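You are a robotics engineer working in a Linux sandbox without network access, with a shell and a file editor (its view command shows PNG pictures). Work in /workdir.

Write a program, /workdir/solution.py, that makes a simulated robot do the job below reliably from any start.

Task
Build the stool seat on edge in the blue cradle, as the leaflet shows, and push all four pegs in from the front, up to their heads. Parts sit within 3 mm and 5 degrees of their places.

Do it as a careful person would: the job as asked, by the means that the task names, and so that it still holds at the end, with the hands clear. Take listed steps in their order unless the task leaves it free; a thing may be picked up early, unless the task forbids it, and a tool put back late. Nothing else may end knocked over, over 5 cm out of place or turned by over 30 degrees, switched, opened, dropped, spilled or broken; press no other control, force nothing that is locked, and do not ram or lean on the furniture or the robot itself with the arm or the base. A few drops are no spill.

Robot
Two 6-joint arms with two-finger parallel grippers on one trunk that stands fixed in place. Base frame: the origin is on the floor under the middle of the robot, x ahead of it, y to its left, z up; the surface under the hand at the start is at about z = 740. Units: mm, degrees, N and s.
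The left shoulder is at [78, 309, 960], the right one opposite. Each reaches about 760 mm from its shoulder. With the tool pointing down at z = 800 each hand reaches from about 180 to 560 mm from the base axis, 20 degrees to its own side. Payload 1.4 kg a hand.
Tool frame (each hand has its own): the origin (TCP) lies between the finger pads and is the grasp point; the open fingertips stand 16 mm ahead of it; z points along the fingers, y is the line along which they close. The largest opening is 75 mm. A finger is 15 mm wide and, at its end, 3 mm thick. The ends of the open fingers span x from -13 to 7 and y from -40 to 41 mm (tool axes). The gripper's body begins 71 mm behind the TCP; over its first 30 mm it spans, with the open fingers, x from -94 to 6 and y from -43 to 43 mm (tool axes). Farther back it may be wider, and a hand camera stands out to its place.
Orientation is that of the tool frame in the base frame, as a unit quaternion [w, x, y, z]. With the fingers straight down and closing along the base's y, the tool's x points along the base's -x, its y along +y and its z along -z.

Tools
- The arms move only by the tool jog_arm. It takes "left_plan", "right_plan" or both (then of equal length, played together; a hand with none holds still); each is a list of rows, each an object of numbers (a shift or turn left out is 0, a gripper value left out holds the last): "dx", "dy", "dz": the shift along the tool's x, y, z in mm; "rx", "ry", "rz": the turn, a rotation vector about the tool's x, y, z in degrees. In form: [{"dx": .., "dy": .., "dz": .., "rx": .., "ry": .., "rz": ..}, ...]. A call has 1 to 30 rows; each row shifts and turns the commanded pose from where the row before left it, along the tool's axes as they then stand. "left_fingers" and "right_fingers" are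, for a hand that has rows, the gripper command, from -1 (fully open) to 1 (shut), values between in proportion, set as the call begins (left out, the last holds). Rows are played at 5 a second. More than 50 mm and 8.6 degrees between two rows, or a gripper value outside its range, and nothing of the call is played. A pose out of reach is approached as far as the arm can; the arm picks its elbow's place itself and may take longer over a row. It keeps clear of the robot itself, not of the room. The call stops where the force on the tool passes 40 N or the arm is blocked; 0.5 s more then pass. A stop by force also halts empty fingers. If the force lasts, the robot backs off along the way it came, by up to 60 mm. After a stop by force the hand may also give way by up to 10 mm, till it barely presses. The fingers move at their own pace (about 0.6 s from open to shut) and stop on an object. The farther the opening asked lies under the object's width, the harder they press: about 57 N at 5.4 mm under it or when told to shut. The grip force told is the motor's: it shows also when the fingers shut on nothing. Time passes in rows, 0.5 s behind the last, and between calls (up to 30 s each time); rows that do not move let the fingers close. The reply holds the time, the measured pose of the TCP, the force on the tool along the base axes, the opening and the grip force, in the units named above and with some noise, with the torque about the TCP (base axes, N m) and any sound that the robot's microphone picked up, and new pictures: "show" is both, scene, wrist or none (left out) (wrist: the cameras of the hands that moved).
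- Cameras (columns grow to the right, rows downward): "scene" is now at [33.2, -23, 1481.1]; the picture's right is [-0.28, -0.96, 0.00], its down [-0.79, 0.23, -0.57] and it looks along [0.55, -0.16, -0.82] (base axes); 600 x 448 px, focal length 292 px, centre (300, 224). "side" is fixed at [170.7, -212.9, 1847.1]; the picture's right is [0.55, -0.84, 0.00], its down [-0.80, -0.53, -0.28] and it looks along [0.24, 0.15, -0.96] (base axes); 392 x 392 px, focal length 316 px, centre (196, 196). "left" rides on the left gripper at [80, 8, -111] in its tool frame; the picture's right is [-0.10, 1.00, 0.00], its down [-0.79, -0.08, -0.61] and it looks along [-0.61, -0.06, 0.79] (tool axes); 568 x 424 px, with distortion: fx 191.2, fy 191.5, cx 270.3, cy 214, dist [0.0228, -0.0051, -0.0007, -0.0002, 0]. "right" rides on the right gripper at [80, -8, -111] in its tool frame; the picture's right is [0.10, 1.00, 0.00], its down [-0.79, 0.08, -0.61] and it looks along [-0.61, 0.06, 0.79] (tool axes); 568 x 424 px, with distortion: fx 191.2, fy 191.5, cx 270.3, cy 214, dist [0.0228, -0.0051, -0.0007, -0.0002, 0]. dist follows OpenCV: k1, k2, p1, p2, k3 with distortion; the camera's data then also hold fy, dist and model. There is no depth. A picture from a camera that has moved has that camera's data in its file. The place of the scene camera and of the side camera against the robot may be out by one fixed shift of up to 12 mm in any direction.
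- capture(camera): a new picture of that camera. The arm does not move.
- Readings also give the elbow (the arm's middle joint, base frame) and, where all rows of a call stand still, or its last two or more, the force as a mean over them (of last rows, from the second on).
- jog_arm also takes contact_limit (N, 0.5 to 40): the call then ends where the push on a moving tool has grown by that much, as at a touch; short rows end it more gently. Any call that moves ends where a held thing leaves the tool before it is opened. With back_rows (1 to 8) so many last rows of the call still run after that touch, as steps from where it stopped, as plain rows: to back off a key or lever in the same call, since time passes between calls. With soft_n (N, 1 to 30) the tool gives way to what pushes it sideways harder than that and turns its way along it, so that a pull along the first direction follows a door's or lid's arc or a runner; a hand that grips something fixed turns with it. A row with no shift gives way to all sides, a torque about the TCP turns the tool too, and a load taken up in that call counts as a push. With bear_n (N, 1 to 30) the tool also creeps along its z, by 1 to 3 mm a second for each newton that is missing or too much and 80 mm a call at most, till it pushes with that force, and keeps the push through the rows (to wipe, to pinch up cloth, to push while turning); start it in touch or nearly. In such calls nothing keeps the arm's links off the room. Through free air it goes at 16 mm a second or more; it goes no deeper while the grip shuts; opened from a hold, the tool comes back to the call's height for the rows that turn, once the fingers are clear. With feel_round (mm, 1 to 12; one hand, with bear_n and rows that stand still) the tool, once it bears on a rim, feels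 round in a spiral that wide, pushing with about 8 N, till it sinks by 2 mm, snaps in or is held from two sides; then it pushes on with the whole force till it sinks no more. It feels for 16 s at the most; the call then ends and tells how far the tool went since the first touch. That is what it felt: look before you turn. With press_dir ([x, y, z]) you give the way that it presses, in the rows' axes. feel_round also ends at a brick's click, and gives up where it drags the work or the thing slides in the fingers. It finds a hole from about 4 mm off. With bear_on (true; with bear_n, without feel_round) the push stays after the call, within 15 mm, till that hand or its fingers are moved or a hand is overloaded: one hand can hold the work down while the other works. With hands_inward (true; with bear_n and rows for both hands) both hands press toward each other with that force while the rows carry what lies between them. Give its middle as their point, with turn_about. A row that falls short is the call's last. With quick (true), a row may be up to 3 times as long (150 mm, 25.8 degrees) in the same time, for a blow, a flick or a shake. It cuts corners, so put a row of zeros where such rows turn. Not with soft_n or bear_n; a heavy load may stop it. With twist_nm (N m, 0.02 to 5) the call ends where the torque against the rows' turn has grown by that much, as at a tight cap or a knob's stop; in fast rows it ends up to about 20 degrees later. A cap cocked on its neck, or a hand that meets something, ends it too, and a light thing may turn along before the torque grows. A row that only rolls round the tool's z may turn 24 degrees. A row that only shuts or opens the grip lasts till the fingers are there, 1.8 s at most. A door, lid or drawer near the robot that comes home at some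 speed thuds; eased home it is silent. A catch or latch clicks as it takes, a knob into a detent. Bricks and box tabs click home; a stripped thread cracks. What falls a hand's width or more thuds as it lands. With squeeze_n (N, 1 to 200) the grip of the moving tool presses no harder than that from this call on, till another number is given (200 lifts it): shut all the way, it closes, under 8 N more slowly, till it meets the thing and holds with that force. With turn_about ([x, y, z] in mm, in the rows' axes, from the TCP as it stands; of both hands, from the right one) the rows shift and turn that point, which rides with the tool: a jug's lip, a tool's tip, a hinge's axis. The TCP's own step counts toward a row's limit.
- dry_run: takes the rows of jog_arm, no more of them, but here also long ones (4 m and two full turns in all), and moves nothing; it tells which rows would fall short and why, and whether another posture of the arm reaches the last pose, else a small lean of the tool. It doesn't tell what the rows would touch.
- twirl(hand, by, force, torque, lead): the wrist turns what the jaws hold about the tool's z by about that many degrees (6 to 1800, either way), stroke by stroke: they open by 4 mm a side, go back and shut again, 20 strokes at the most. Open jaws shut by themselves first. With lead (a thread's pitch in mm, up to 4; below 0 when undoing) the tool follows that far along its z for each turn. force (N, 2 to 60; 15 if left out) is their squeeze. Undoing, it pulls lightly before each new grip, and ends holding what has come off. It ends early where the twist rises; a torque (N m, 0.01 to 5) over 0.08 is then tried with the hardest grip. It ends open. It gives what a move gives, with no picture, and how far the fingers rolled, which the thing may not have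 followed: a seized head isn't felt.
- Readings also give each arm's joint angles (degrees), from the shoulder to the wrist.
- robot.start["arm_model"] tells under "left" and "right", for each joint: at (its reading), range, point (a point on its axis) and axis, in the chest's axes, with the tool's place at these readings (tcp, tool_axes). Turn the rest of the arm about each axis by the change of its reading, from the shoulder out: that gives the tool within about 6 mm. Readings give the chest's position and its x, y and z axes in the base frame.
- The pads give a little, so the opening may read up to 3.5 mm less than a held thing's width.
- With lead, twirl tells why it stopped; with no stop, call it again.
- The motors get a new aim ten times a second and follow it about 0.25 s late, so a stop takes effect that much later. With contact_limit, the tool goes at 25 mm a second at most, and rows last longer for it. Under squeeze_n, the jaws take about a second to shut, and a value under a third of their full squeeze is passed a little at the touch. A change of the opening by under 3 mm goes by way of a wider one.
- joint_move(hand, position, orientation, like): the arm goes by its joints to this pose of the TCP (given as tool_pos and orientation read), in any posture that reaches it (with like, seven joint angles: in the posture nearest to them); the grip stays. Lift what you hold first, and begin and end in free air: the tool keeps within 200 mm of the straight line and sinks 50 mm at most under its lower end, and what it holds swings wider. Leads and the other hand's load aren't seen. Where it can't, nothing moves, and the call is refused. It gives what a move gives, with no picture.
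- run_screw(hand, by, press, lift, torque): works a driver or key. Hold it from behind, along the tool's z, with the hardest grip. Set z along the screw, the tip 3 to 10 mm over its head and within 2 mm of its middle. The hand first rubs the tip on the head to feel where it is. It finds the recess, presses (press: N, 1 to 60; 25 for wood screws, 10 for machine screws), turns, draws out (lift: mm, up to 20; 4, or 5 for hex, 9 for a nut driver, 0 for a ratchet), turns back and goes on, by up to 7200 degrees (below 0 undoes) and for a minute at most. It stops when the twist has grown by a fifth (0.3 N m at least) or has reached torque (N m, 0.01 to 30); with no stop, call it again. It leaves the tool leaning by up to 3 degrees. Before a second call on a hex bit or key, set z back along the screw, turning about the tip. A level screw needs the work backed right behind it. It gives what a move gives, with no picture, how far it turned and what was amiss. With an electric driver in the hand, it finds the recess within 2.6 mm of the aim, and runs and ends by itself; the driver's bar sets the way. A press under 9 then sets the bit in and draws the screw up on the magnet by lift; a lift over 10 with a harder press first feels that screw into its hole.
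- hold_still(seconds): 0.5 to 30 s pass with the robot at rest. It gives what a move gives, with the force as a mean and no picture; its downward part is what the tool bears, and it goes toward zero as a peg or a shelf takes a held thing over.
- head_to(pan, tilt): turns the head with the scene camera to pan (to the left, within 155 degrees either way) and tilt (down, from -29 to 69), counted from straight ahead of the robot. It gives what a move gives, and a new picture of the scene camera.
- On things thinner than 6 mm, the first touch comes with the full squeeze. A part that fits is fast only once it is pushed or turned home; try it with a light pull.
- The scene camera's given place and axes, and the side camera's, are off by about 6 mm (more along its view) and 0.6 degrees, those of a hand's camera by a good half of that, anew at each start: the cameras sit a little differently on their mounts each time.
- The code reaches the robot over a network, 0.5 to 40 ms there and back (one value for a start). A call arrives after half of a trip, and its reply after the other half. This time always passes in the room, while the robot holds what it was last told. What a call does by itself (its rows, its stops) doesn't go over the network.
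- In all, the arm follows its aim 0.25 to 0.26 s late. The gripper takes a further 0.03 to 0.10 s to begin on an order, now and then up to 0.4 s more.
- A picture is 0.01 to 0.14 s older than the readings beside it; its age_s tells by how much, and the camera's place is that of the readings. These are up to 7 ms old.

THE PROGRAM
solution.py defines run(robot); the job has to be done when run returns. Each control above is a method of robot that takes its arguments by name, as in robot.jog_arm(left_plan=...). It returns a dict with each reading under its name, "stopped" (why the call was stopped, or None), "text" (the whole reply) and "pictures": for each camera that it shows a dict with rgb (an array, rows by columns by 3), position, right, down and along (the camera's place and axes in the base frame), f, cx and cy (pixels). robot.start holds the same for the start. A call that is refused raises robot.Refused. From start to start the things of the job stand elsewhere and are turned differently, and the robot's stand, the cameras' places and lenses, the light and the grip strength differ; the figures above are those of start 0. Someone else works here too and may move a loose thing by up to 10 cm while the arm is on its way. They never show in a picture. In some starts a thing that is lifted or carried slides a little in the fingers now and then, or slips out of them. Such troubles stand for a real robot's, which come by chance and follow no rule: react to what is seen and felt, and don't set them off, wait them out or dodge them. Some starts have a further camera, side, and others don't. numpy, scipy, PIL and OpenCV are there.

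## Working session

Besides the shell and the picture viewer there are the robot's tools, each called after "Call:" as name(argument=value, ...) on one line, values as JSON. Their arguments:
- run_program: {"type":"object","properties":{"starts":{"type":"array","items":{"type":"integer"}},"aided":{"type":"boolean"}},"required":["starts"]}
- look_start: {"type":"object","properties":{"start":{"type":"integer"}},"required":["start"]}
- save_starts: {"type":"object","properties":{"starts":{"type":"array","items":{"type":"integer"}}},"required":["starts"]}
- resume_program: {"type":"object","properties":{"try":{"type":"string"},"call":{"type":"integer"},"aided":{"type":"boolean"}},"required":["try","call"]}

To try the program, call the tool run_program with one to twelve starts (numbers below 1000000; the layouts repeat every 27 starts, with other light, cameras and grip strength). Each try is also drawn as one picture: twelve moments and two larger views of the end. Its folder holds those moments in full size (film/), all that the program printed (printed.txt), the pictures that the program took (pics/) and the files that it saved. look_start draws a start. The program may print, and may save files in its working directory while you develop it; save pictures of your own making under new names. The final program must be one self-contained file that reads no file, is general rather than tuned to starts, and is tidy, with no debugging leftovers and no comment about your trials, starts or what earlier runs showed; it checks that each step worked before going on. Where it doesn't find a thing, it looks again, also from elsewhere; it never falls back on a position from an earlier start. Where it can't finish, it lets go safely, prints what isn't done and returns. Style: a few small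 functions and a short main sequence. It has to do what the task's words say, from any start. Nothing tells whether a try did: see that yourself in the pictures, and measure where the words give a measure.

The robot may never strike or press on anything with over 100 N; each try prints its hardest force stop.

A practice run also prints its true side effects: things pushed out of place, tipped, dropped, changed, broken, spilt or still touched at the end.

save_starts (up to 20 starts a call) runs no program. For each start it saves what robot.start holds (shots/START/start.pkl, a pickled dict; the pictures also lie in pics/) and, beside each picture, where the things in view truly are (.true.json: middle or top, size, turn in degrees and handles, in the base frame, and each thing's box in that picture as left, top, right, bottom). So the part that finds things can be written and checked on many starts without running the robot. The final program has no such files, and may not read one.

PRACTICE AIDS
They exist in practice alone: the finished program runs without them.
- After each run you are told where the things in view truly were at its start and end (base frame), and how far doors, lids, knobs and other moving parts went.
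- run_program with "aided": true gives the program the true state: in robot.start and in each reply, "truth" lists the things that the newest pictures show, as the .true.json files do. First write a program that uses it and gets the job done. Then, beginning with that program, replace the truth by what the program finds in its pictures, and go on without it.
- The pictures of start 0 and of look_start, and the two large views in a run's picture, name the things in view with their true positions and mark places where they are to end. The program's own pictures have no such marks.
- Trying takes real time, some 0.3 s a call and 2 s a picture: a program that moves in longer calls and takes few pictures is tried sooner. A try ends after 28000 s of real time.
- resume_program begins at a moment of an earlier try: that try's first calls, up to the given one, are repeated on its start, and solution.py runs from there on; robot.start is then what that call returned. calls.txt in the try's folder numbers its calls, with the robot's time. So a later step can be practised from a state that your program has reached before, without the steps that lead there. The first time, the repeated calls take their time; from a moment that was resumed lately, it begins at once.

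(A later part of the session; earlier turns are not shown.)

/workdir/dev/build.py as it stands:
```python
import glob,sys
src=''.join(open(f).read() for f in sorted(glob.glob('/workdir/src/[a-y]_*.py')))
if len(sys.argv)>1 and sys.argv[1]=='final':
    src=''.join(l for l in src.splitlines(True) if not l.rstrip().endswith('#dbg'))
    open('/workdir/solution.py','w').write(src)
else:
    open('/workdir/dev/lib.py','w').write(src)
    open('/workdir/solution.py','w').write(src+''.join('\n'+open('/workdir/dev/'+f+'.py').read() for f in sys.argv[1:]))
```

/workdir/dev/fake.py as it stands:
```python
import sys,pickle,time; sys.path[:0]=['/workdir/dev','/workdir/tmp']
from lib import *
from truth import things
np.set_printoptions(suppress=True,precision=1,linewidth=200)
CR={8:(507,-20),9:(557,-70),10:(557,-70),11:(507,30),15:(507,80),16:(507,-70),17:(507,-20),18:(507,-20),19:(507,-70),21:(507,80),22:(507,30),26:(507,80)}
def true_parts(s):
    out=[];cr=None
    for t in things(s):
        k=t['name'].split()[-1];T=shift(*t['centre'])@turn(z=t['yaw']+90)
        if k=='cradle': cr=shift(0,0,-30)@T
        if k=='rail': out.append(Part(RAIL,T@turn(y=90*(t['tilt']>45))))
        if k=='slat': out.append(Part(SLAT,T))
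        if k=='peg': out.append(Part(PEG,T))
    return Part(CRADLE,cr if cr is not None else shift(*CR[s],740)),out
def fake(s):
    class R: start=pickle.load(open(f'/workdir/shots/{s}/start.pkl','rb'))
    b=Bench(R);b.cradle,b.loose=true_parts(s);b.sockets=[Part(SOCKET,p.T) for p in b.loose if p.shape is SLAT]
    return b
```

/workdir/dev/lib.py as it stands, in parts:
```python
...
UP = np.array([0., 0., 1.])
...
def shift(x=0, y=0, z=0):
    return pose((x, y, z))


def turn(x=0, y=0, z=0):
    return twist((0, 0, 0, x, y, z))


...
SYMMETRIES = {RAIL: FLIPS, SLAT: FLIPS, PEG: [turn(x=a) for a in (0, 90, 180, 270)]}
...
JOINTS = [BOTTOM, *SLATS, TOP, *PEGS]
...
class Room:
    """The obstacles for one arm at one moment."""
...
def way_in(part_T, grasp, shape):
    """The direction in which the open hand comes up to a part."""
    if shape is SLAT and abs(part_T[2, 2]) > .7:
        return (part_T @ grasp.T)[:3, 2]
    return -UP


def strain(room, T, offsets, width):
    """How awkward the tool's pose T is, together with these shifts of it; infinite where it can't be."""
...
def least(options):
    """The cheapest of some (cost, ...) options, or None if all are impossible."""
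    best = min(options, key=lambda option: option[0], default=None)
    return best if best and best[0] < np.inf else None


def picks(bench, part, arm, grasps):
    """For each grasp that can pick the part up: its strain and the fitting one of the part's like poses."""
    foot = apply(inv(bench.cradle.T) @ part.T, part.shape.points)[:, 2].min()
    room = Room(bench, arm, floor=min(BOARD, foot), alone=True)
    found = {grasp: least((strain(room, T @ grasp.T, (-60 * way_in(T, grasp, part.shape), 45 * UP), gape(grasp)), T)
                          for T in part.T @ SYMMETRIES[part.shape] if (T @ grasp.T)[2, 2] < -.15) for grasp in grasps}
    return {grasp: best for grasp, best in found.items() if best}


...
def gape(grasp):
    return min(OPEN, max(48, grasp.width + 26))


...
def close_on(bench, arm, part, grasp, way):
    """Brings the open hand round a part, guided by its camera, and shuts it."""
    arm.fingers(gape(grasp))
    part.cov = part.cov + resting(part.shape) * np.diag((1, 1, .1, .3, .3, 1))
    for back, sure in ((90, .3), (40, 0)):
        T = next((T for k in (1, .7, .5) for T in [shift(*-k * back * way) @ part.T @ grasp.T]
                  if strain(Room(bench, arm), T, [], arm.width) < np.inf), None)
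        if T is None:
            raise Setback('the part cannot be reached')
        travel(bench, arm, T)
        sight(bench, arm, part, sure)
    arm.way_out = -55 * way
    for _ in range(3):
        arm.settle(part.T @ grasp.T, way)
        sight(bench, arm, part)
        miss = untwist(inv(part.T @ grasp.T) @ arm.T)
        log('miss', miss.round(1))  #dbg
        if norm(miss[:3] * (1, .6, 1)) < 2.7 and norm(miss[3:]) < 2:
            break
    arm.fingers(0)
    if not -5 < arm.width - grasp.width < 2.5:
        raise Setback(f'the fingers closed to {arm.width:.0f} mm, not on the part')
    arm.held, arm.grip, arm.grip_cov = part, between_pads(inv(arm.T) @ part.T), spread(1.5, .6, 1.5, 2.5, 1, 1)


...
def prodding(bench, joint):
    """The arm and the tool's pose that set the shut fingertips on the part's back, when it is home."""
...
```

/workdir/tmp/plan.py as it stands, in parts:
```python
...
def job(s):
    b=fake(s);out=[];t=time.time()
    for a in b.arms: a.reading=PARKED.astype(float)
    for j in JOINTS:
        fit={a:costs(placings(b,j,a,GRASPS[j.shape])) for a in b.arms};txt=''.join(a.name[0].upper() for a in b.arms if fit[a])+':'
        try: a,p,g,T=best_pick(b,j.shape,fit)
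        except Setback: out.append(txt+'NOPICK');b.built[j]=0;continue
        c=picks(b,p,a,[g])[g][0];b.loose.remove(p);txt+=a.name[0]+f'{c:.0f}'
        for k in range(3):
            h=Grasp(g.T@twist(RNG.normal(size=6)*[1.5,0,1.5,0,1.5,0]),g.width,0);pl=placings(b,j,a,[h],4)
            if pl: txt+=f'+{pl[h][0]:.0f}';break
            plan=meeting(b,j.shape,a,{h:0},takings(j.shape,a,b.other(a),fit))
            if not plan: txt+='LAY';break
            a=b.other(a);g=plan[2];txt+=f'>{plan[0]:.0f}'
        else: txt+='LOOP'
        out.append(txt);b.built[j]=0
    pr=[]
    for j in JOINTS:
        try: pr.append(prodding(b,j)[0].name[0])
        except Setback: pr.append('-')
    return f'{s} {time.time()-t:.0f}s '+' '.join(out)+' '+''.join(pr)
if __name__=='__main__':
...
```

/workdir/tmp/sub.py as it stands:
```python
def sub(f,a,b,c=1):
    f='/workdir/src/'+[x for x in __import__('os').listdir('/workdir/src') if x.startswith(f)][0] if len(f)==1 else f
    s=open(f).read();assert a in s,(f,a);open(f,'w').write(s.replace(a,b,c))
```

```bash
cd /workdir && PYTHONPATH=tmp python3 - <<'E'
from sub import sub
sub('g','''def picks(bench, part, arm, grasps):''','''def stand_off(room, T, way, back, width):
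    """A free pose about so far before T along the way; where the wrist is cramped, one that is higher and steeper."""
    poses = [shift(*back * (raised * UP - share * way)) @ T @ turn(y=raised * back / 3)
             for share, raised in ((1, 0), (.7, 0), (.7, .5), (.5, 0), (.5, .5))]
    return next((P for P in poses if strain(room, P, [], width) < np.inf), None)


def picks(bench, part, arm, grasps):''')
sub('g','''    found = {grasp: least((strain(room, T @ grasp.T, (-60 * way_in(T, grasp, part.shape), 45 * UP), gape(grasp)), T)
                          for T in part.T @ SYMMETRIES[part.shape] if (T @ grasp.T)[2, 2] < -.15) for grasp in grasps}
    return {grasp: best for grasp, best in found.items() if best}
''','''
    def effort(T, grasp):
        way = way_in(T, grasp, part.shape)
        cost = strain(room, T @ grasp.T, (-12 * way, 45 * UP), gape(grasp))
        return np.inf if cost < np.inf and stand_off(room, T @ grasp.T, way, 90, gape(grasp)) is None else cost

    found = {grasp: least((effort(T, grasp), T) for T in part.T @ SYMMETRIES[part.shape] if (T @ grasp.T)[2, 2] < -.15)
             for grasp in grasps}
    return {grasp: best for grasp, best in found.items() if best}
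''')
sub('h','''        T = next((T for k in (1, .7, .5) for T in [shift(*-k * back * way) @ part.T @ grasp.T]
                  if strain(Room(bench, arm), T, [], arm.width) < np.inf), None)
''','''        T = stand_off(Room(bench, arm), part.T @ grasp.T, way, back, arm.width)
''')
sub('tmp/plan.py','''        out.append(txt);b.built[j]=0
    pr=[]
    for j in JOINTS:
        try: pr.append(prodding(b,j)[0].name[0])
        except Setback: pr.append('-')
''','''        out.append(txt);b.built[j]=0
        try: pr.append(prodding(b,j)[0].name[0])
        except Setback: pr.append('-')
''')
sub('tmp/plan.py','out=[];t=','out=[];pr=[];t=')
E
python3 dev/build.py dbg; export OMP_NUM_THREADS=1 OPENBLAS_NUM_THREADS=1; time python3 tmp/plan.py
```

```text
0 4s LR:r0+0 LR:l1+0 LR:l0+0 LR:l0+0 LR:r0>3+0 R:r0+1 LR:l0+0 R:r0+0 LR:r0+0 rrrrrrrrr
1 3s LR:r0+0 LR:l2+0 LR:l0+0 LR:l0+0 LR:r0+2 LR:r0+0 LR:l0+0 LR:r0+0 LR:l0+0 lrrllrlrl
2 5s LR:r0+0 LR:l2+0 LR:l0+0 LR:l0+0 LR:r0>3+0 R:r0+0 LR:r0+0 R:r0+0 LR:l0+0 rrrrrrrrr
3 3s R:r0+0 LR:l0+0 LR:l0LAY LR:l0+0 R:r1+2 R:r0+2 LR:r0+0 R:r0LAY R:NOPICK rrrrrrrr
4 5s LR:r0+0 LR:l2+0 LR:l0+0 LR:l0+0 LR:r0>3+1 LR:l0+0 LR:l0+0 LR:r0+0 L:l0+1 lllllllll
5 4s LR:r0+0 LR:r0+0 LR:l0+1 LR:l0+0 LR:r0>3+0 R:r0+0 LR:r0+1 R:r0+0 LR:l0+0 rrrrrrrrr
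6 3s LR:r0+0 LR:l2+0 LR:l0+0 LR:l0+0 LR:r0+2 LR:r0+0 LR:l0+0 LR:r0+0 LR:l0+1 rrrllrlrl
7 4s LR:r0+0 LR:l2+0 LR:l0+0 LR:l0+0 LR:r0>3+0 LR:r0+0 LR:l0+0 LR:r0+0 LR:l0+0 lrrllrlrl
8 3s LR:r0+0 LR:l1+0 LR:l0+0 LR:l0+0 LR:r0+3 LR:r0+0 LR:l0+0 LR:r0+0 LR:l0+0 rrrllrlrl
9 4s LR:r0+0 LR:l1+0 LR:l0+0 LR:l0+0 LR:r0>4+1 R:r0+0 LR:l0+0 R:r0+0 LR:l0+0 rrrlrrlrl
10 4s LR:r0+0 LR:l1+0 LR:l0+0 LR:l0+0 LR:r0>5+1 R:r0+0 LR:r0+1 R:r0+0 LR:l0+0 rrrlrrlrl
11 3s LR:r0+0 LR:l1+0 LR:l0+0 LR:l0+0 LR:r1+3 LR:l0+0 LR:r0+0 LR:r0+0 L:l0+0 rlrllrlrl
12 3s LR:r0+0 LR:l1+0 LR:l0+0 LR:l0+0 LR:r0+2 LR:r0+0 LR:l0+0 LR:r0+0 LR:l0+0 rrrlrrlrl
13 3s LR:r0+0 LR:l2+0 LR:l0+0 LR:l0+0 LR:r0+3 LR:r0+0 LR:l0+0 LR:r0+0 LR:l0+0 lrrllrlrl
14 3s LR:r0+0 LR:l2+0 LR:l0+0 LR:l0+0 LR:r0+3 LR:r0+0 LR:l0+0 R:r0+0 LR:l0+0 rrrlrrlrl
15 5s LR:r0+0 LR:l1+0 LR:l0+0 LR:l0+0 LR:r1>2+1 LR:l0+0 LR:l0+0 LR:l0+0 L:r0LAY lllllllll
16 3s LR:r0+0 LR:l2+0 LR:l1+0 LR:l0+0 LR:r0+2 LR:r0+0 LR:r0+0 R:r0+0 LR:l0+0 rrrlrrlrl
17 3s LR:r0+0 LR:l2+0 LR:l0+0 LR:l0+0 LR:r0+3 LR:r0+0 LR:l0+0 LR:r0+0 LR:l0+0 lrrlrrlrl
18 3s LR:r0+0 LR:l2+0 LR:l0+0 LR:l0+0 LR:r0>3+0 LR:r0+0 LR:l0+0 LR:r0+0 LR:l0+0 rrrllrlrl
19 3s LR:r0+0 LR:r0+0 LR:l1+0 LR:l0+0 LR:r0+2 LR:r0+1 LR:r0+0 R:r0+0 LR:l0+0 rrrlrrlrl
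20 3s LR:r0+0 LR:l2+0 LR:l0+0 LR:l0+0 LR:l0+4 LR:r0+0 LR:l0+0 LR:r0+0 LR:l0+0 lrrllrlrl
21 5s LR:r0+0 LR:l2+0 LR:l0+0 LR:l0+0 LR:r0>3+1 LR:l0+0 LR:l0+1 LR:r0+0 L:l0+0 lllllllll
22 3s LR:r0+0 LR:l0+0 LR:l0+0 LR:l0+0 LR:r0+2 LR:l0+0 LR:l0+0 LR:r0+0 L:r0LAY llrlrrlrl
23 3s LR:r0+0 LR:l2+0 LR:l0+0 LR:l0+0 LR:r0>5+0 LR:r0+0 LR:l0+0 LR:r0+0 LR:l0+0 lrrllrlrl
24 3s LR:r0+0 LR:l2+0 LR:l1+0 LR:l0+0 LR:r0+2 LR:r0+0 LR:l0+0 LR:r0+0 LR:l0+0 rrrlrrlrl
25 3s LR:r0+0 LR:l2+0 LR:l0+0 LR:l0+0 LR:r0+2 LR:r0+0 LR:l0+0 LR:r0+0 LR:l0+0 rrrllrlrl
26 5s LR:r0+0 LR:l2+0 LR:l0+0 LR:l0+0 LR:r0>3+1 LR:l0+0 LR:l0+0 LR:r0+0 L:l0+0 lllllllll
real	0m49.480s
user	1m35.620s
sys	0m0.195s
```

```bash
cd /workdir && echo "PATIENCE=4" >> dev/dbg.py && python3 dev/build.py dbg && cat > tmp/lg.sh <<'E'
#!/bin/bash
# lg.sh RUN [from-pattern] [n]  : condensed log
grep -v "^  call\|^     [lr] e=\|^[0-9]* part\|^    [ ~(a-z].*[a-z(]*(.*)$\|^ *File\|^ *[~^]*$\|^SNAP\|Traceback" /workdir/runs/$1/fits.txt | awk -v p="$2" '$0~p{f=1} f' | awk '/^[0-9]+ (fixed|near|held|SLID|gauge) /{ if($1!=n){printf "%s%s",(n?"\n":""),$1;n=$1}; printf " %s%s/%s",substr($2,1,1),substr($3,2),substr($4,2); next} {gsub(/  +/," ");printf " |%s",$0}' | cut -c1-${4:-230} | head -${3:-60}; echo
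E
chmod +x tmp/lg.sh; tmp/lg.sh 022_start0 "## middle" 14
```

```text
 |## middle slat None |pick 1.6 left [464.72 210.32 859.79] [ -4. 0. -23. 0. 112. 0.]25 f0.68/325 |sight True 0.75 [465.51 209.75 861.55] [1.49 0.18 0.22 0.08 0.37 1.02]
26 f0.64/274 |sight True 0.8 [464.97 210.05 861.83] [1.04 0.15 0.28 0.09 0.35 0.89]
27 f0.54/213 |sight True 0.61 [465.61 209.15 861.34] [0.8 0.1 0.31 0.07 0.28 0.72] |miss [-1.2 -0.6 -0. -0.3 0.3 0.3]
28 f0.55/279 h0.75/214 |picked [ 0.1 -0.2 0.9 -0.7 2. -0.4]
29 f0.71/366 n0.83/296 h0.81/214 | l [-4.5 2.5 50.2 0.3 -0.8 0.6] [50.3 3.2] sway [ 0.1 0.1 0.1 0. 0.2 -0. ]
30 f0.65/476 n0.75/406 h0.78/214 | l [-0.3 -1.6 38.7 -0.4 -0.4 -0.4] [38.8 2.3] sway [ 0.4 -0.1 0.1 0.1 0.5 0.1]
31 f0.75/409 n0.77/423 h0.75/214 | l [ 1.7 0.2 32.7 0.2 0.6 0.3] [32.7 0.6] sway [-0.4 -0. 0.1 -0. -0.2 0. ]
32 f0.73/416 n0.78/413 h0.78/196 | l [-0.3 -0. 27.3 -0.5 -0.3 0.6] [27.4 0.9] sway [ 0. -0. 0. -0. 0.1 0. ] | push 27.4 0 [1.5, -1.1, 2.8] slat[-11 -4 171]2 rail[-8 -4 49]0
33 f0.76/421 n0.82/415 h0.80/196 | l [-1. -0.2 27. -0.2 -0.7 0.8] [27. 0.6] sway [ 0.2 -0.2 0. 0. 0.2 0.1] | push 27.0 1 [-0.9, 0.5, 4.4] slat[-11 -4 171]2 rail[-8 -4 49]0
34 f0.71/426 n0.82/417 h0.78/196 | l [-2.1 -0.4 26.8 0. -1.1 0.6] [26.9 0.3] sway [ 0.6 -0.3 -0. 0.1 0.5 0.2] | push 26.9 2 [2.8, -1.7, 1.5] slat[-11 -5 170]2 rail[-8 -4 49]0
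35 f0.74/433 n0.84/417 h0.79/196 | l [-1.5 -1. 27.1 0.3 -0.7 0.6] [27.2 0.4] sway [ 0.2 -0.4 0. 0.1 0.2 0.2] | push 27.2 3 [-5.1, 3.0, 1.0] slat[-10 -6 171]2 rail[-8 -5 49]0
36 f0.59/572 n0.70/406 g0.83/190 | gauge left 0.83 190 1.4 [ 0.8 -0.3 1.4 0.1 0.7 0. ] slat[ -8 -5 144]0 rail[-8 -5 49]0 |## right slat None |pick 1.4 left [543.22 202.52 860.07] [ -8. 0. -23. 0. 112. 0.]
37 f0.52/421 |sight True 0.79 [546.62 201.36 860.6 ] [1.54 0.27 0.23 0.11 0.39 1.09]
38 f0.49/182 |sight True 0.72 [546.37 201.72 859.9 ] [1.02 0.15 0.24 0.08 0.27 0.61]
```

Call:
run_program(starts=[0,1,2,4,6,9,15,20], aided=true)

```text
start 0: the program ran to its end; ended at 635 s after 276 calls; force stops 0; side effects: none; picture: runs/024_start0/film.png
truly, at the start (base frame, mm): seat slat middle [456.0, 206.0, 859.0], turned -95.0 degrees; seat slat middle [535.0, 198.0, 859.0], turned -95.0 degrees; seat slat middle [615.0, 191.0, 859.0], turned -95.0 degrees; mortised rail middle [489.0, -402.0, 764.0], turned 7.0 degrees; square peg middle [476.0, 93.0, 756.0], turned -95.0 degrees; square peg middle [431.0, -338.0, 756.0], turned -83.0 degrees; mortised rail middle [477.0, -496.0, 764.0], turned 17.0 degrees; square peg middle [575.0, 84.0, 756.0], turned -95.0 degrees; square peg middle [531.0, -327.0, 756.0], turned -83.0 degrees; seat cradle middle [507.0, -120.0, 770.0], turned -90.0 degrees; parts board middle [488.0, -397.0, 744.0], turned -83.0 degrees; parts board middle [531.0, 153.0, 759.0], turned -95.0 degrees
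truly, at the end (base frame, mm): seat slat middle [507.0, -120.0, 884.0], turned -91.0 degrees; seat slat middle [507.0, -192.0, 884.0], turned -90.0 degrees; seat slat middle [508.0, -48.0, 884.0], turned -90.0 degrees; mortised rail middle [507.0, -120.0, 789.0], turned 90.0 degrees; square peg middle [475.0, 93.0, 756.0], turned -95.0 degrees; square peg middle [431.0, -338.0, 756.0], turned -83.0 degrees; mortised rail middle [381.0, -428.0, 764.0], turned -86.0 degrees; square peg middle [575.0, 84.0, 756.0], turned -95.0 degrees; square peg middle [531.0, -327.0, 756.0], turned -83.0 degrees; parts board middle [488.0, -397.0, 744.0], turned -83.0 degrees
survey 4 p0.55 p0.64 p0.69 p0.77 r0.51 r0.58 s0.54 s0.57 s0.59
bbr -0.9; middle slat: the part did not go in
mms -0.2; survey 3 p0.44 p0.54 p0.59 p0.64 r0.65 s0.58 s0.65
rrs 2.1; rrs 0.4; lls 2.0; left slat: the part does not go home
lls 1.5; survey 5 p0.55 p0.63 p0.76 p0.79 r0.53
top rail: the right hand does not reach far enough
top rail: the right hand does not reach far enough
Not done: top rail, right peg of the bottom rail, left peg of the bottom rail, right peg of the top rail, left peg of the top rail.

start 1: the program ran to its end; ended at 659 s after 307 calls; force stops 0; side effects: none; picture: runs/024_start1/film.png
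truly, at the start (base frame, mm): seat slat middle [431.0, 316.0, 859.0], turned -83.0 degrees; seat slat middle [511.0, 326.0, 859.0], turned -83.0 degrees; seat slat middle [590.0, 335.0, 859.0], turned -83.0 degrees; mortised rail middle [481.0, -316.0, 764.0], turned -13.0 degrees; square peg middle [474.0, 211.0, 756.0], turned -83.0 degrees; square peg middle [448.0, -237.0, 756.0], turned -103.0 degrees; mortised rail middle [514.0, -384.0, 764.0], turned -22.0 degrees; square peg middle [573.0, 222.0, 756.0], turned -83.0 degrees; square peg middle [546.0, -258.0, 756.0], turned -103.0 degrees; seat cradle middle [507.0, -20.0, 770.0], turned -90.0 degrees; parts board middle [482.0, -311.0, 744.0], turned -103.0 degrees; parts board middle [516.0, 281.0, 759.0], turned -83.0 degrees
truly, at the end (base frame, mm): seat slat middle [507.0, -21.0, 884.0], turned -91.0 degrees; seat slat middle [507.0, -92.0, 884.0], turned -91.0 degrees; seat slat middle [508.0, 52.0, 884.0], turned -91.0 degrees; mortised rail middle [507.0, -20.0, 979.0], turned 89.0 degrees; square peg middle [519.0, 239.0, 756.0], turned -83.0 degrees; square peg middle [448.0, -237.0, 756.0], turned -103.0 degrees; mortised rail middle [507.0, -21.0, 789.0], turned 90.0 degrees; square peg middle [573.0, 222.0, 756.0], turned -83.0 degrees; square peg middle [546.0, -258.0, 756.0], turned -103.0 degrees; parts board middle [482.0, -311.0, 744.0], turned -103.0 degrees; parts board middle [515.0, 281.0, 759.0], turned -83.0 degrees
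survey 3 p0.39 p0.41 p0.48 p0.59 r0.64 r0.65 s0.54 s0.54 s0.60
bbr -0.7; mms -0.1; rrs 2.1; rrs 1.3; left slat: the part did not go in
left slat: the part did not go in
lls 1.7; left slat: the part does not go home
lls 1.3; survey 6 p0.47 p0.48 p0.64 p0.67 r0.76
ttr 0.2; right peg of the bottom rail: the part is not where it was
Not done: right peg of the bottom rail, left peg of the bottom rail, right peg of the top rail, left peg of the top rail.

start 2: the program ran to its end; ended at 504 s after 146 calls; force stops 0; side effects: none; picture: runs/024_start2/film.png
truly, at the start (base frame, mm): seat slat middle [420.0, 247.0, 859.0], turned -91.0 degrees; seat slat middle [500.0, 246.0, 859.0], turned -91.0 degrees; seat slat middle [580.0, 245.0, 859.0], turned -91.0 degrees; mortised rail middle [367.0, -116.0, 755.0], turned 103.0 degrees; square peg middle [449.0, 136.0, 756.0], turned -91.0 degrees; square peg middle [472.0, -328.0, 756.0], turned -87.0 degrees; mortised rail middle [469.0, -506.0, 762.0], turned -168.0 degrees; square peg middle [549.0, 135.0, 756.0], turned -91.0 degrees; square peg middle [572.0, -324.0, 756.0], turned -87.0 degrees; seat cradle middle [507.0, -120.0, 770.0], turned -90.0 degrees; parts board middle [500.0, 201.0, 759.0], turned -91.0 degrees; parts board middle [524.0, -391.0, 744.0], turned -87.0 degrees
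truly, at the end (base frame, mm): seat slat middle [508.0, -121.0, 884.0], turned -90.0 degrees; seat slat middle [553.0, 203.0, 859.0], turned -72.0 degrees; seat slat middle [631.0, 228.0, 859.0], turned -72.0 degrees; mortised rail middle [507.0, -121.0, 789.0], turned 90.0 degrees; square peg middle [541.0, 84.0, 756.0], turned -72.0 degrees; square peg middle [472.0, -328.0, 756.0], turned -87.0 degrees; mortised rail middle [469.0, -506.0, 762.0], turned -168.0 degrees; square peg middle [635.0, 115.0, 756.0], turned -72.0 degrees; square peg middle [572.0, -324.0, 756.0], turned -87.0 degrees; parts board middle [524.0, -391.0, 744.0], turned -87.0 degrees
survey 4 p0.42 p0.47 p0.52 p0.65 r0.35 r0.90 s0.45 s0.59 s0.60
bbr -0.4; middle slat: no free way for the left hand
survey 3 p0.34 p0.55 p0.62 p0.62 r0.42 s0.40 s0.43 s0.66
middle slat: the part is not where it was
survey 7 p0.42 p0.43 p0.44 p0.47 s0.53 s0.65 s0.67
middle slat: no such part is within reach
survey 5 p0.45 p0.45 p0.47 p0.54 r0.43 s0.63 s0.68 s0.71
mms 1.3; right slat: the part is not where it was
Not done: right slat, left slat, top rail, right peg of the bottom rail, left peg of the bottom rail, right peg of the top rail, left peg of the top rail.

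start 4: the program ran to its end; ended at 755 s after 362 calls; force stops 0; side effects: seat rail is still touched; picture: runs/024_start4/film.png
truly, at the start (base frame, mm): seat slat middle [397.0, 434.0, 859.0], turned -85.0 degrees; seat slat middle [476.0, 441.0, 859.0], turned -85.0 degrees; seat slat middle [556.0, 448.0, 859.0], turned -85.0 degrees; mortised rail middle [524.0, -208.0, 764.0], turned -3.0 degrees; square peg middle [436.0, 327.0, 756.0], turned -85.0 degrees; square peg middle [479.0, -135.0, 756.0], turned -93.0 degrees; mortised rail middle [498.0, -315.0, 762.0], turned -12.0 degrees; square peg middle [536.0, 336.0, 756.0], turned -85.0 degrees; square peg middle [578.0, -141.0, 756.0], turned -93.0 degrees; parts board middle [480.0, 396.0, 759.0], turned -85.0 degrees; seat cradle middle [507.0, 80.0, 770.0], turned -90.0 degrees; parts board middle [524.0, -203.0, 744.0], turned -93.0 degrees
truly, at the end (base frame, mm): seat slat middle [507.0, 79.0, 884.0], turned -90.0 degrees; seat slat middle [611.0, 4.0, 809.0], turned -93.0 degrees; seat slat middle [508.0, 152.0, 884.0], turned -90.0 degrees; mortised rail middle [507.0, 79.0, 789.0], turned 90.0 degrees; square peg middle [436.0, 327.0, 756.0], turned -85.0 degrees; square peg middle [479.0, -135.0, 756.0], turned -93.0 degrees; mortised rail middle [250.0, 483.0, 978.0], turned -174.0 degrees; square peg middle [536.0, 336.0, 756.0], turned -85.0 degrees; square peg middle [578.0, -141.0, 756.0], turned -93.0 degrees; parts board middle [480.0, 396.0, 759.0], turned -85.0 degrees
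survey 3 p0.47 p0.54 p0.63 p0.73 r0.56 r0.84 s0.49 s0.49 s0.68
bbr -0.4; middle slat: the left arm stopped: out of reach
survey 3 p0.35 p0.41 p0.49 p0.56 r0.66 s0.48 s0.49 s0.55
mms -0.2; rrs 1.6; rrs -0.2; lls 0.9; top rail: the part did not go in
top rail: the part did not go in
top rail: the part did not go in
Not done: top rail, right peg of the bottom rail, left peg of the bottom rail, right peg of the top rail, left peg of the top rail.

start 6: the program ran to its end; ended at 701 s after 307 calls; force stops 0; side effects: none; picture: runs/024_start6/film.png
truly, at the start (base frame, mm): seat slat middle [408.0, 326.0, 859.0], turned -82.0 degrees; seat slat middle [487.0, 337.0, 859.0], turned -82.0 degrees; seat slat middle [566.0, 348.0, 859.0], turned -82.0 degrees; mortised rail middle [507.0, -307.0, 764.0], turned 10.0 degrees; square peg middle [453.0, 221.0, 756.0], turned -82.0 degrees; square peg middle [447.0, -247.0, 756.0], turned -80.0 degrees; mortised rail middle [463.0, -438.0, 762.0], turned -25.0 degrees; square peg middle [552.0, 235.0, 756.0], turned -82.0 degrees; square peg middle [546.0, -230.0, 756.0], turned -80.0 degrees; seat cradle middle [507.0, -20.0, 770.0], turned -90.0 degrees; parts board middle [507.0, -302.0, 744.0], turned -80.0 degrees; parts board middle [493.0, 292.0, 759.0], turned -82.0 degrees
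truly, at the end (base frame, mm): seat slat middle [507.0, -20.0, 884.0], turned -91.0 degrees; seat slat middle [507.0, -92.0, 884.0], turned -91.0 degrees; seat slat middle [507.0, 52.0, 884.0], turned -91.0 degrees; mortised rail middle [507.0, -20.0, 789.0], turned 90.0 degrees; square peg middle [392.0, -48.0, 747.0], turned -93.0 degrees; square peg middle [447.0, -247.0, 756.0], turned -80.0 degrees; mortised rail middle [507.0, -20.0, 979.0], turned 90.0 degrees; square peg middle [552.0, 235.0, 756.0], turned -82.0 degrees; square peg middle [546.0, -230.0, 756.0], turned -80.0 degrees; parts board middle [493.0, 292.0, 759.0], turned -82.0 degrees; parts board middle [507.0, -302.0, 744.0], turned -80.0 degrees
survey 3 p0.47 p0.47 p0.55 p0.76 r0.64 r0.73 s0.56 s0.57 s0.57
bbr -0.3; mms -0.4; rrs 1.4; left slat: the part did not go in
lls 1.9; left slat: the part does not go home
lls 0.9; survey 5 p0.40 p0.44 p0.55 p0.72 r0.61
ttr -0.1; right peg of the bottom rail: the part is not where it was
survey 6 p0.43 p0.48
right peg of the bottom rail: the part is not where it was
Not done: right peg of the bottom rail, left peg of the bottom rail, right peg of the top rail, left peg of the top rail.

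start 9: the program ran to its end; ended at 330 s after 169 calls; force stops 0; side effects: none; picture: runs/024_start9/film.png
truly, at the start (base frame, mm): seat slat middle [460.0, 286.0, 859.0], turned -95.0 degrees; seat slat middle [540.0, 279.0, 859.0], turned -95.0 degrees; seat slat middle [619.0, 273.0, 859.0], turned -95.0 degrees; mortised rail middle [507.0, -342.0, 764.0], turned 0.0 degrees; square peg middle [481.0, 174.0, 756.0], turned -95.0 degrees; square peg middle [458.0, -272.0, 756.0], turned -90.0 degrees; mortised rail middle [507.0, -410.0, 764.0], turned 0.0 degrees; square peg middle [580.0, 165.0, 756.0], turned -95.0 degrees; square peg middle [558.0, -272.0, 756.0], turned -90.0 degrees; parts board middle [507.0, -337.0, 744.0], turned -90.0 degrees; parts board middle [536.0, 235.0, 759.0], turned -95.0 degrees
truly, at the end (base frame, mm): seat slat middle [557.0, -70.0, 884.0], turned -90.0 degrees; seat slat middle [549.0, 263.0, 859.0], turned -92.0 degrees; seat slat middle [629.0, 260.0, 859.0], turned -92.0 degrees; mortised rail middle [557.0, -70.0, 789.0], turned 90.0 degrees; square peg middle [496.0, 155.0, 756.0], turned -92.0 degrees; square peg middle [458.0, -272.0, 756.0], turned -90.0 degrees; mortised rail middle [507.0, -410.0, 764.0], turned 0.0 degrees; square peg middle [596.0, 151.0, 756.0], turned -92.0 degrees; square peg middle [558.0, -272.0, 756.0], turned -90.0 degrees; parts board middle [507.0, -337.0, 744.0], turned -90.0 degrees
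survey 3 p0.34 p0.52 p0.60 p0.69 r0.83 r0.84 s0.47 s0.59 s0.65
bbr -0.0; middle slat: the part did not go in
middle slat: the part did not go in
middle slat: the part did not go in
middle slat: the left arm stopped: out of reach
Not done: middle slat, right slat, left slat, top rail, right peg of the bottom rail, left peg of the bottom rail, right peg of the top rail, left peg of the top rail.

start 15: the program ran to its end; ended at 385 s after 199 calls; force stops 0; side effects: none; picture: runs/024_start15/film.png
truly, at the start (base frame, mm): seat slat middle [424.0, 406.0, 859.0], turned -90.0 degrees; seat slat middle [504.0, 406.0, 859.0], turned -90.0 degrees; seat slat middle [584.0, 405.0, 859.0], turned -90.0 degrees; mortised rail middle [497.0, -232.0, 764.0], turned -19.0 degrees; square peg middle [454.0, 296.0, 756.0], turned -90.0 degrees; square peg middle [472.0, -149.0, 756.0], turned -109.0 degrees; mortised rail middle [563.0, -388.0, 752.0], turned 2.0 degrees; square peg middle [554.0, 295.0, 756.0], turned -90.0 degrees; square peg middle [567.0, -182.0, 756.0], turned -109.0 degrees; parts board middle [498.0, -227.0, 744.0], turned -109.0 degrees; parts board middle [504.0, 361.0, 759.0], turned -90.0 degrees
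truly, at the end (base frame, mm): seat slat middle [508.0, 79.0, 884.0], turned -90.0 degrees; seat slat middle [383.0, 110.0, 747.0], turned -179.0 degrees; seat slat middle [584.0, 405.0, 859.0], turned -90.0 degrees; mortised rail middle [508.0, 79.0, 789.0], turned 90.0 degrees; square peg middle [454.0, 296.0, 756.0], turned -90.0 degrees; square peg middle [472.0, -149.0, 756.0], turned -109.0 degrees; mortised rail middle [563.0, -388.0, 752.0], turned 2.0 degrees; square peg middle [554.0, 295.0, 756.0], turned -90.0 degrees; square peg middle [567.0, -182.0, 756.0], turned -109.0 degrees; parts board middle [504.0, 360.0, 759.0], turned -90.0 degrees; parts board middle [498.0, -227.0, 744.0], turned -109.0 degrees
survey 3 p0.43 p0.48 p0.56 p0.61 r0.63 r0.81 s0.55 s0.62 s0.62
bbr 0.4; mms -0.2; right slat: the part did not go in
right slat: the part did not go in
right slat: the part did not go in
right slat: the part did not go in
Not done: right slat, left slat, top rail, right peg of the bottom rail, left peg of the bottom rail, right peg of the top rail, left peg of the top rail.

start 20: the program ran to its end; ended at 514 s after 216 calls; force stops 0; side effects: none; picture: runs/024_start20/film.png
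truly, at the start (base frame, mm): seat slat middle [427.0, 336.0, 859.0], turned -99.0 degrees; seat slat middle [507.0, 324.0, 859.0], turned -99.0 degrees; seat slat middle [586.0, 312.0, 859.0], turned -99.0 degrees; mortised rail middle [383.0, -270.0, 764.0], turned 93.0 degrees; square peg middle [441.0, 223.0, 756.0], turned -99.0 degrees; square peg middle [462.0, -230.0, 756.0], turned -89.0 degrees; mortised rail middle [480.0, -461.0, 755.0], turned 26.0 degrees; square peg middle [540.0, 208.0, 756.0], turned -99.0 degrees; square peg middle [562.0, -228.0, 756.0], turned -89.0 degrees; seat cradle middle [507.0, -20.0, 770.0], turned -90.0 degrees; parts board middle [513.0, -294.0, 744.0], turned -89.0 degrees; parts board middle [500.0, 280.0, 759.0], turned -99.0 degrees
truly, at the end (base frame, mm): seat slat middle [507.0, -20.0, 884.0], turned -90.0 degrees; seat slat middle [507.0, -93.0, 884.0], turned -90.0 degrees; seat slat middle [507.0, 51.0, 884.0], turned -90.0 degrees; mortised rail middle [383.0, -270.0, 764.0], turned 93.0 degrees; square peg middle [442.0, 215.0, 756.0], turned -102.0 degrees; square peg middle [462.0, -230.0, 756.0], turned -89.0 degrees; mortised rail middle [507.0, -21.0, 789.0], turned 90.0 degrees; square peg middle [540.0, 194.0, 756.0], turned -102.0 degrees; square peg middle [562.0, -228.0, 756.0], turned -89.0 degrees; parts board middle [505.0, 268.0, 759.0], turned -102.0 degrees; seat cradle middle [507.0, -20.0, 770.0], turned -90.0 degrees; seat leaflet middle [782.0, -19.0, 873.0], turned -88.0 degrees
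survey 3 p0.53 p0.55 p0.60 p0.68 r0.58 r0.76 s0.56 s0.56 s0.68
bbr -0.4; mms 1.5; rrs 1.6; rrs -0.2; lls 1.9; left slat: no free way for the right hand
lls 1.4; survey 7 p0.34 p0.46 p0.58 r0.56
top rail: no free way for the right hand
top rail: no free way for the right hand
top rail: no free way for the right hand
Not done: top rail, right peg of the bottom rail, left peg of the bottom rail, right peg of the top rail, left peg of the top rail.
```

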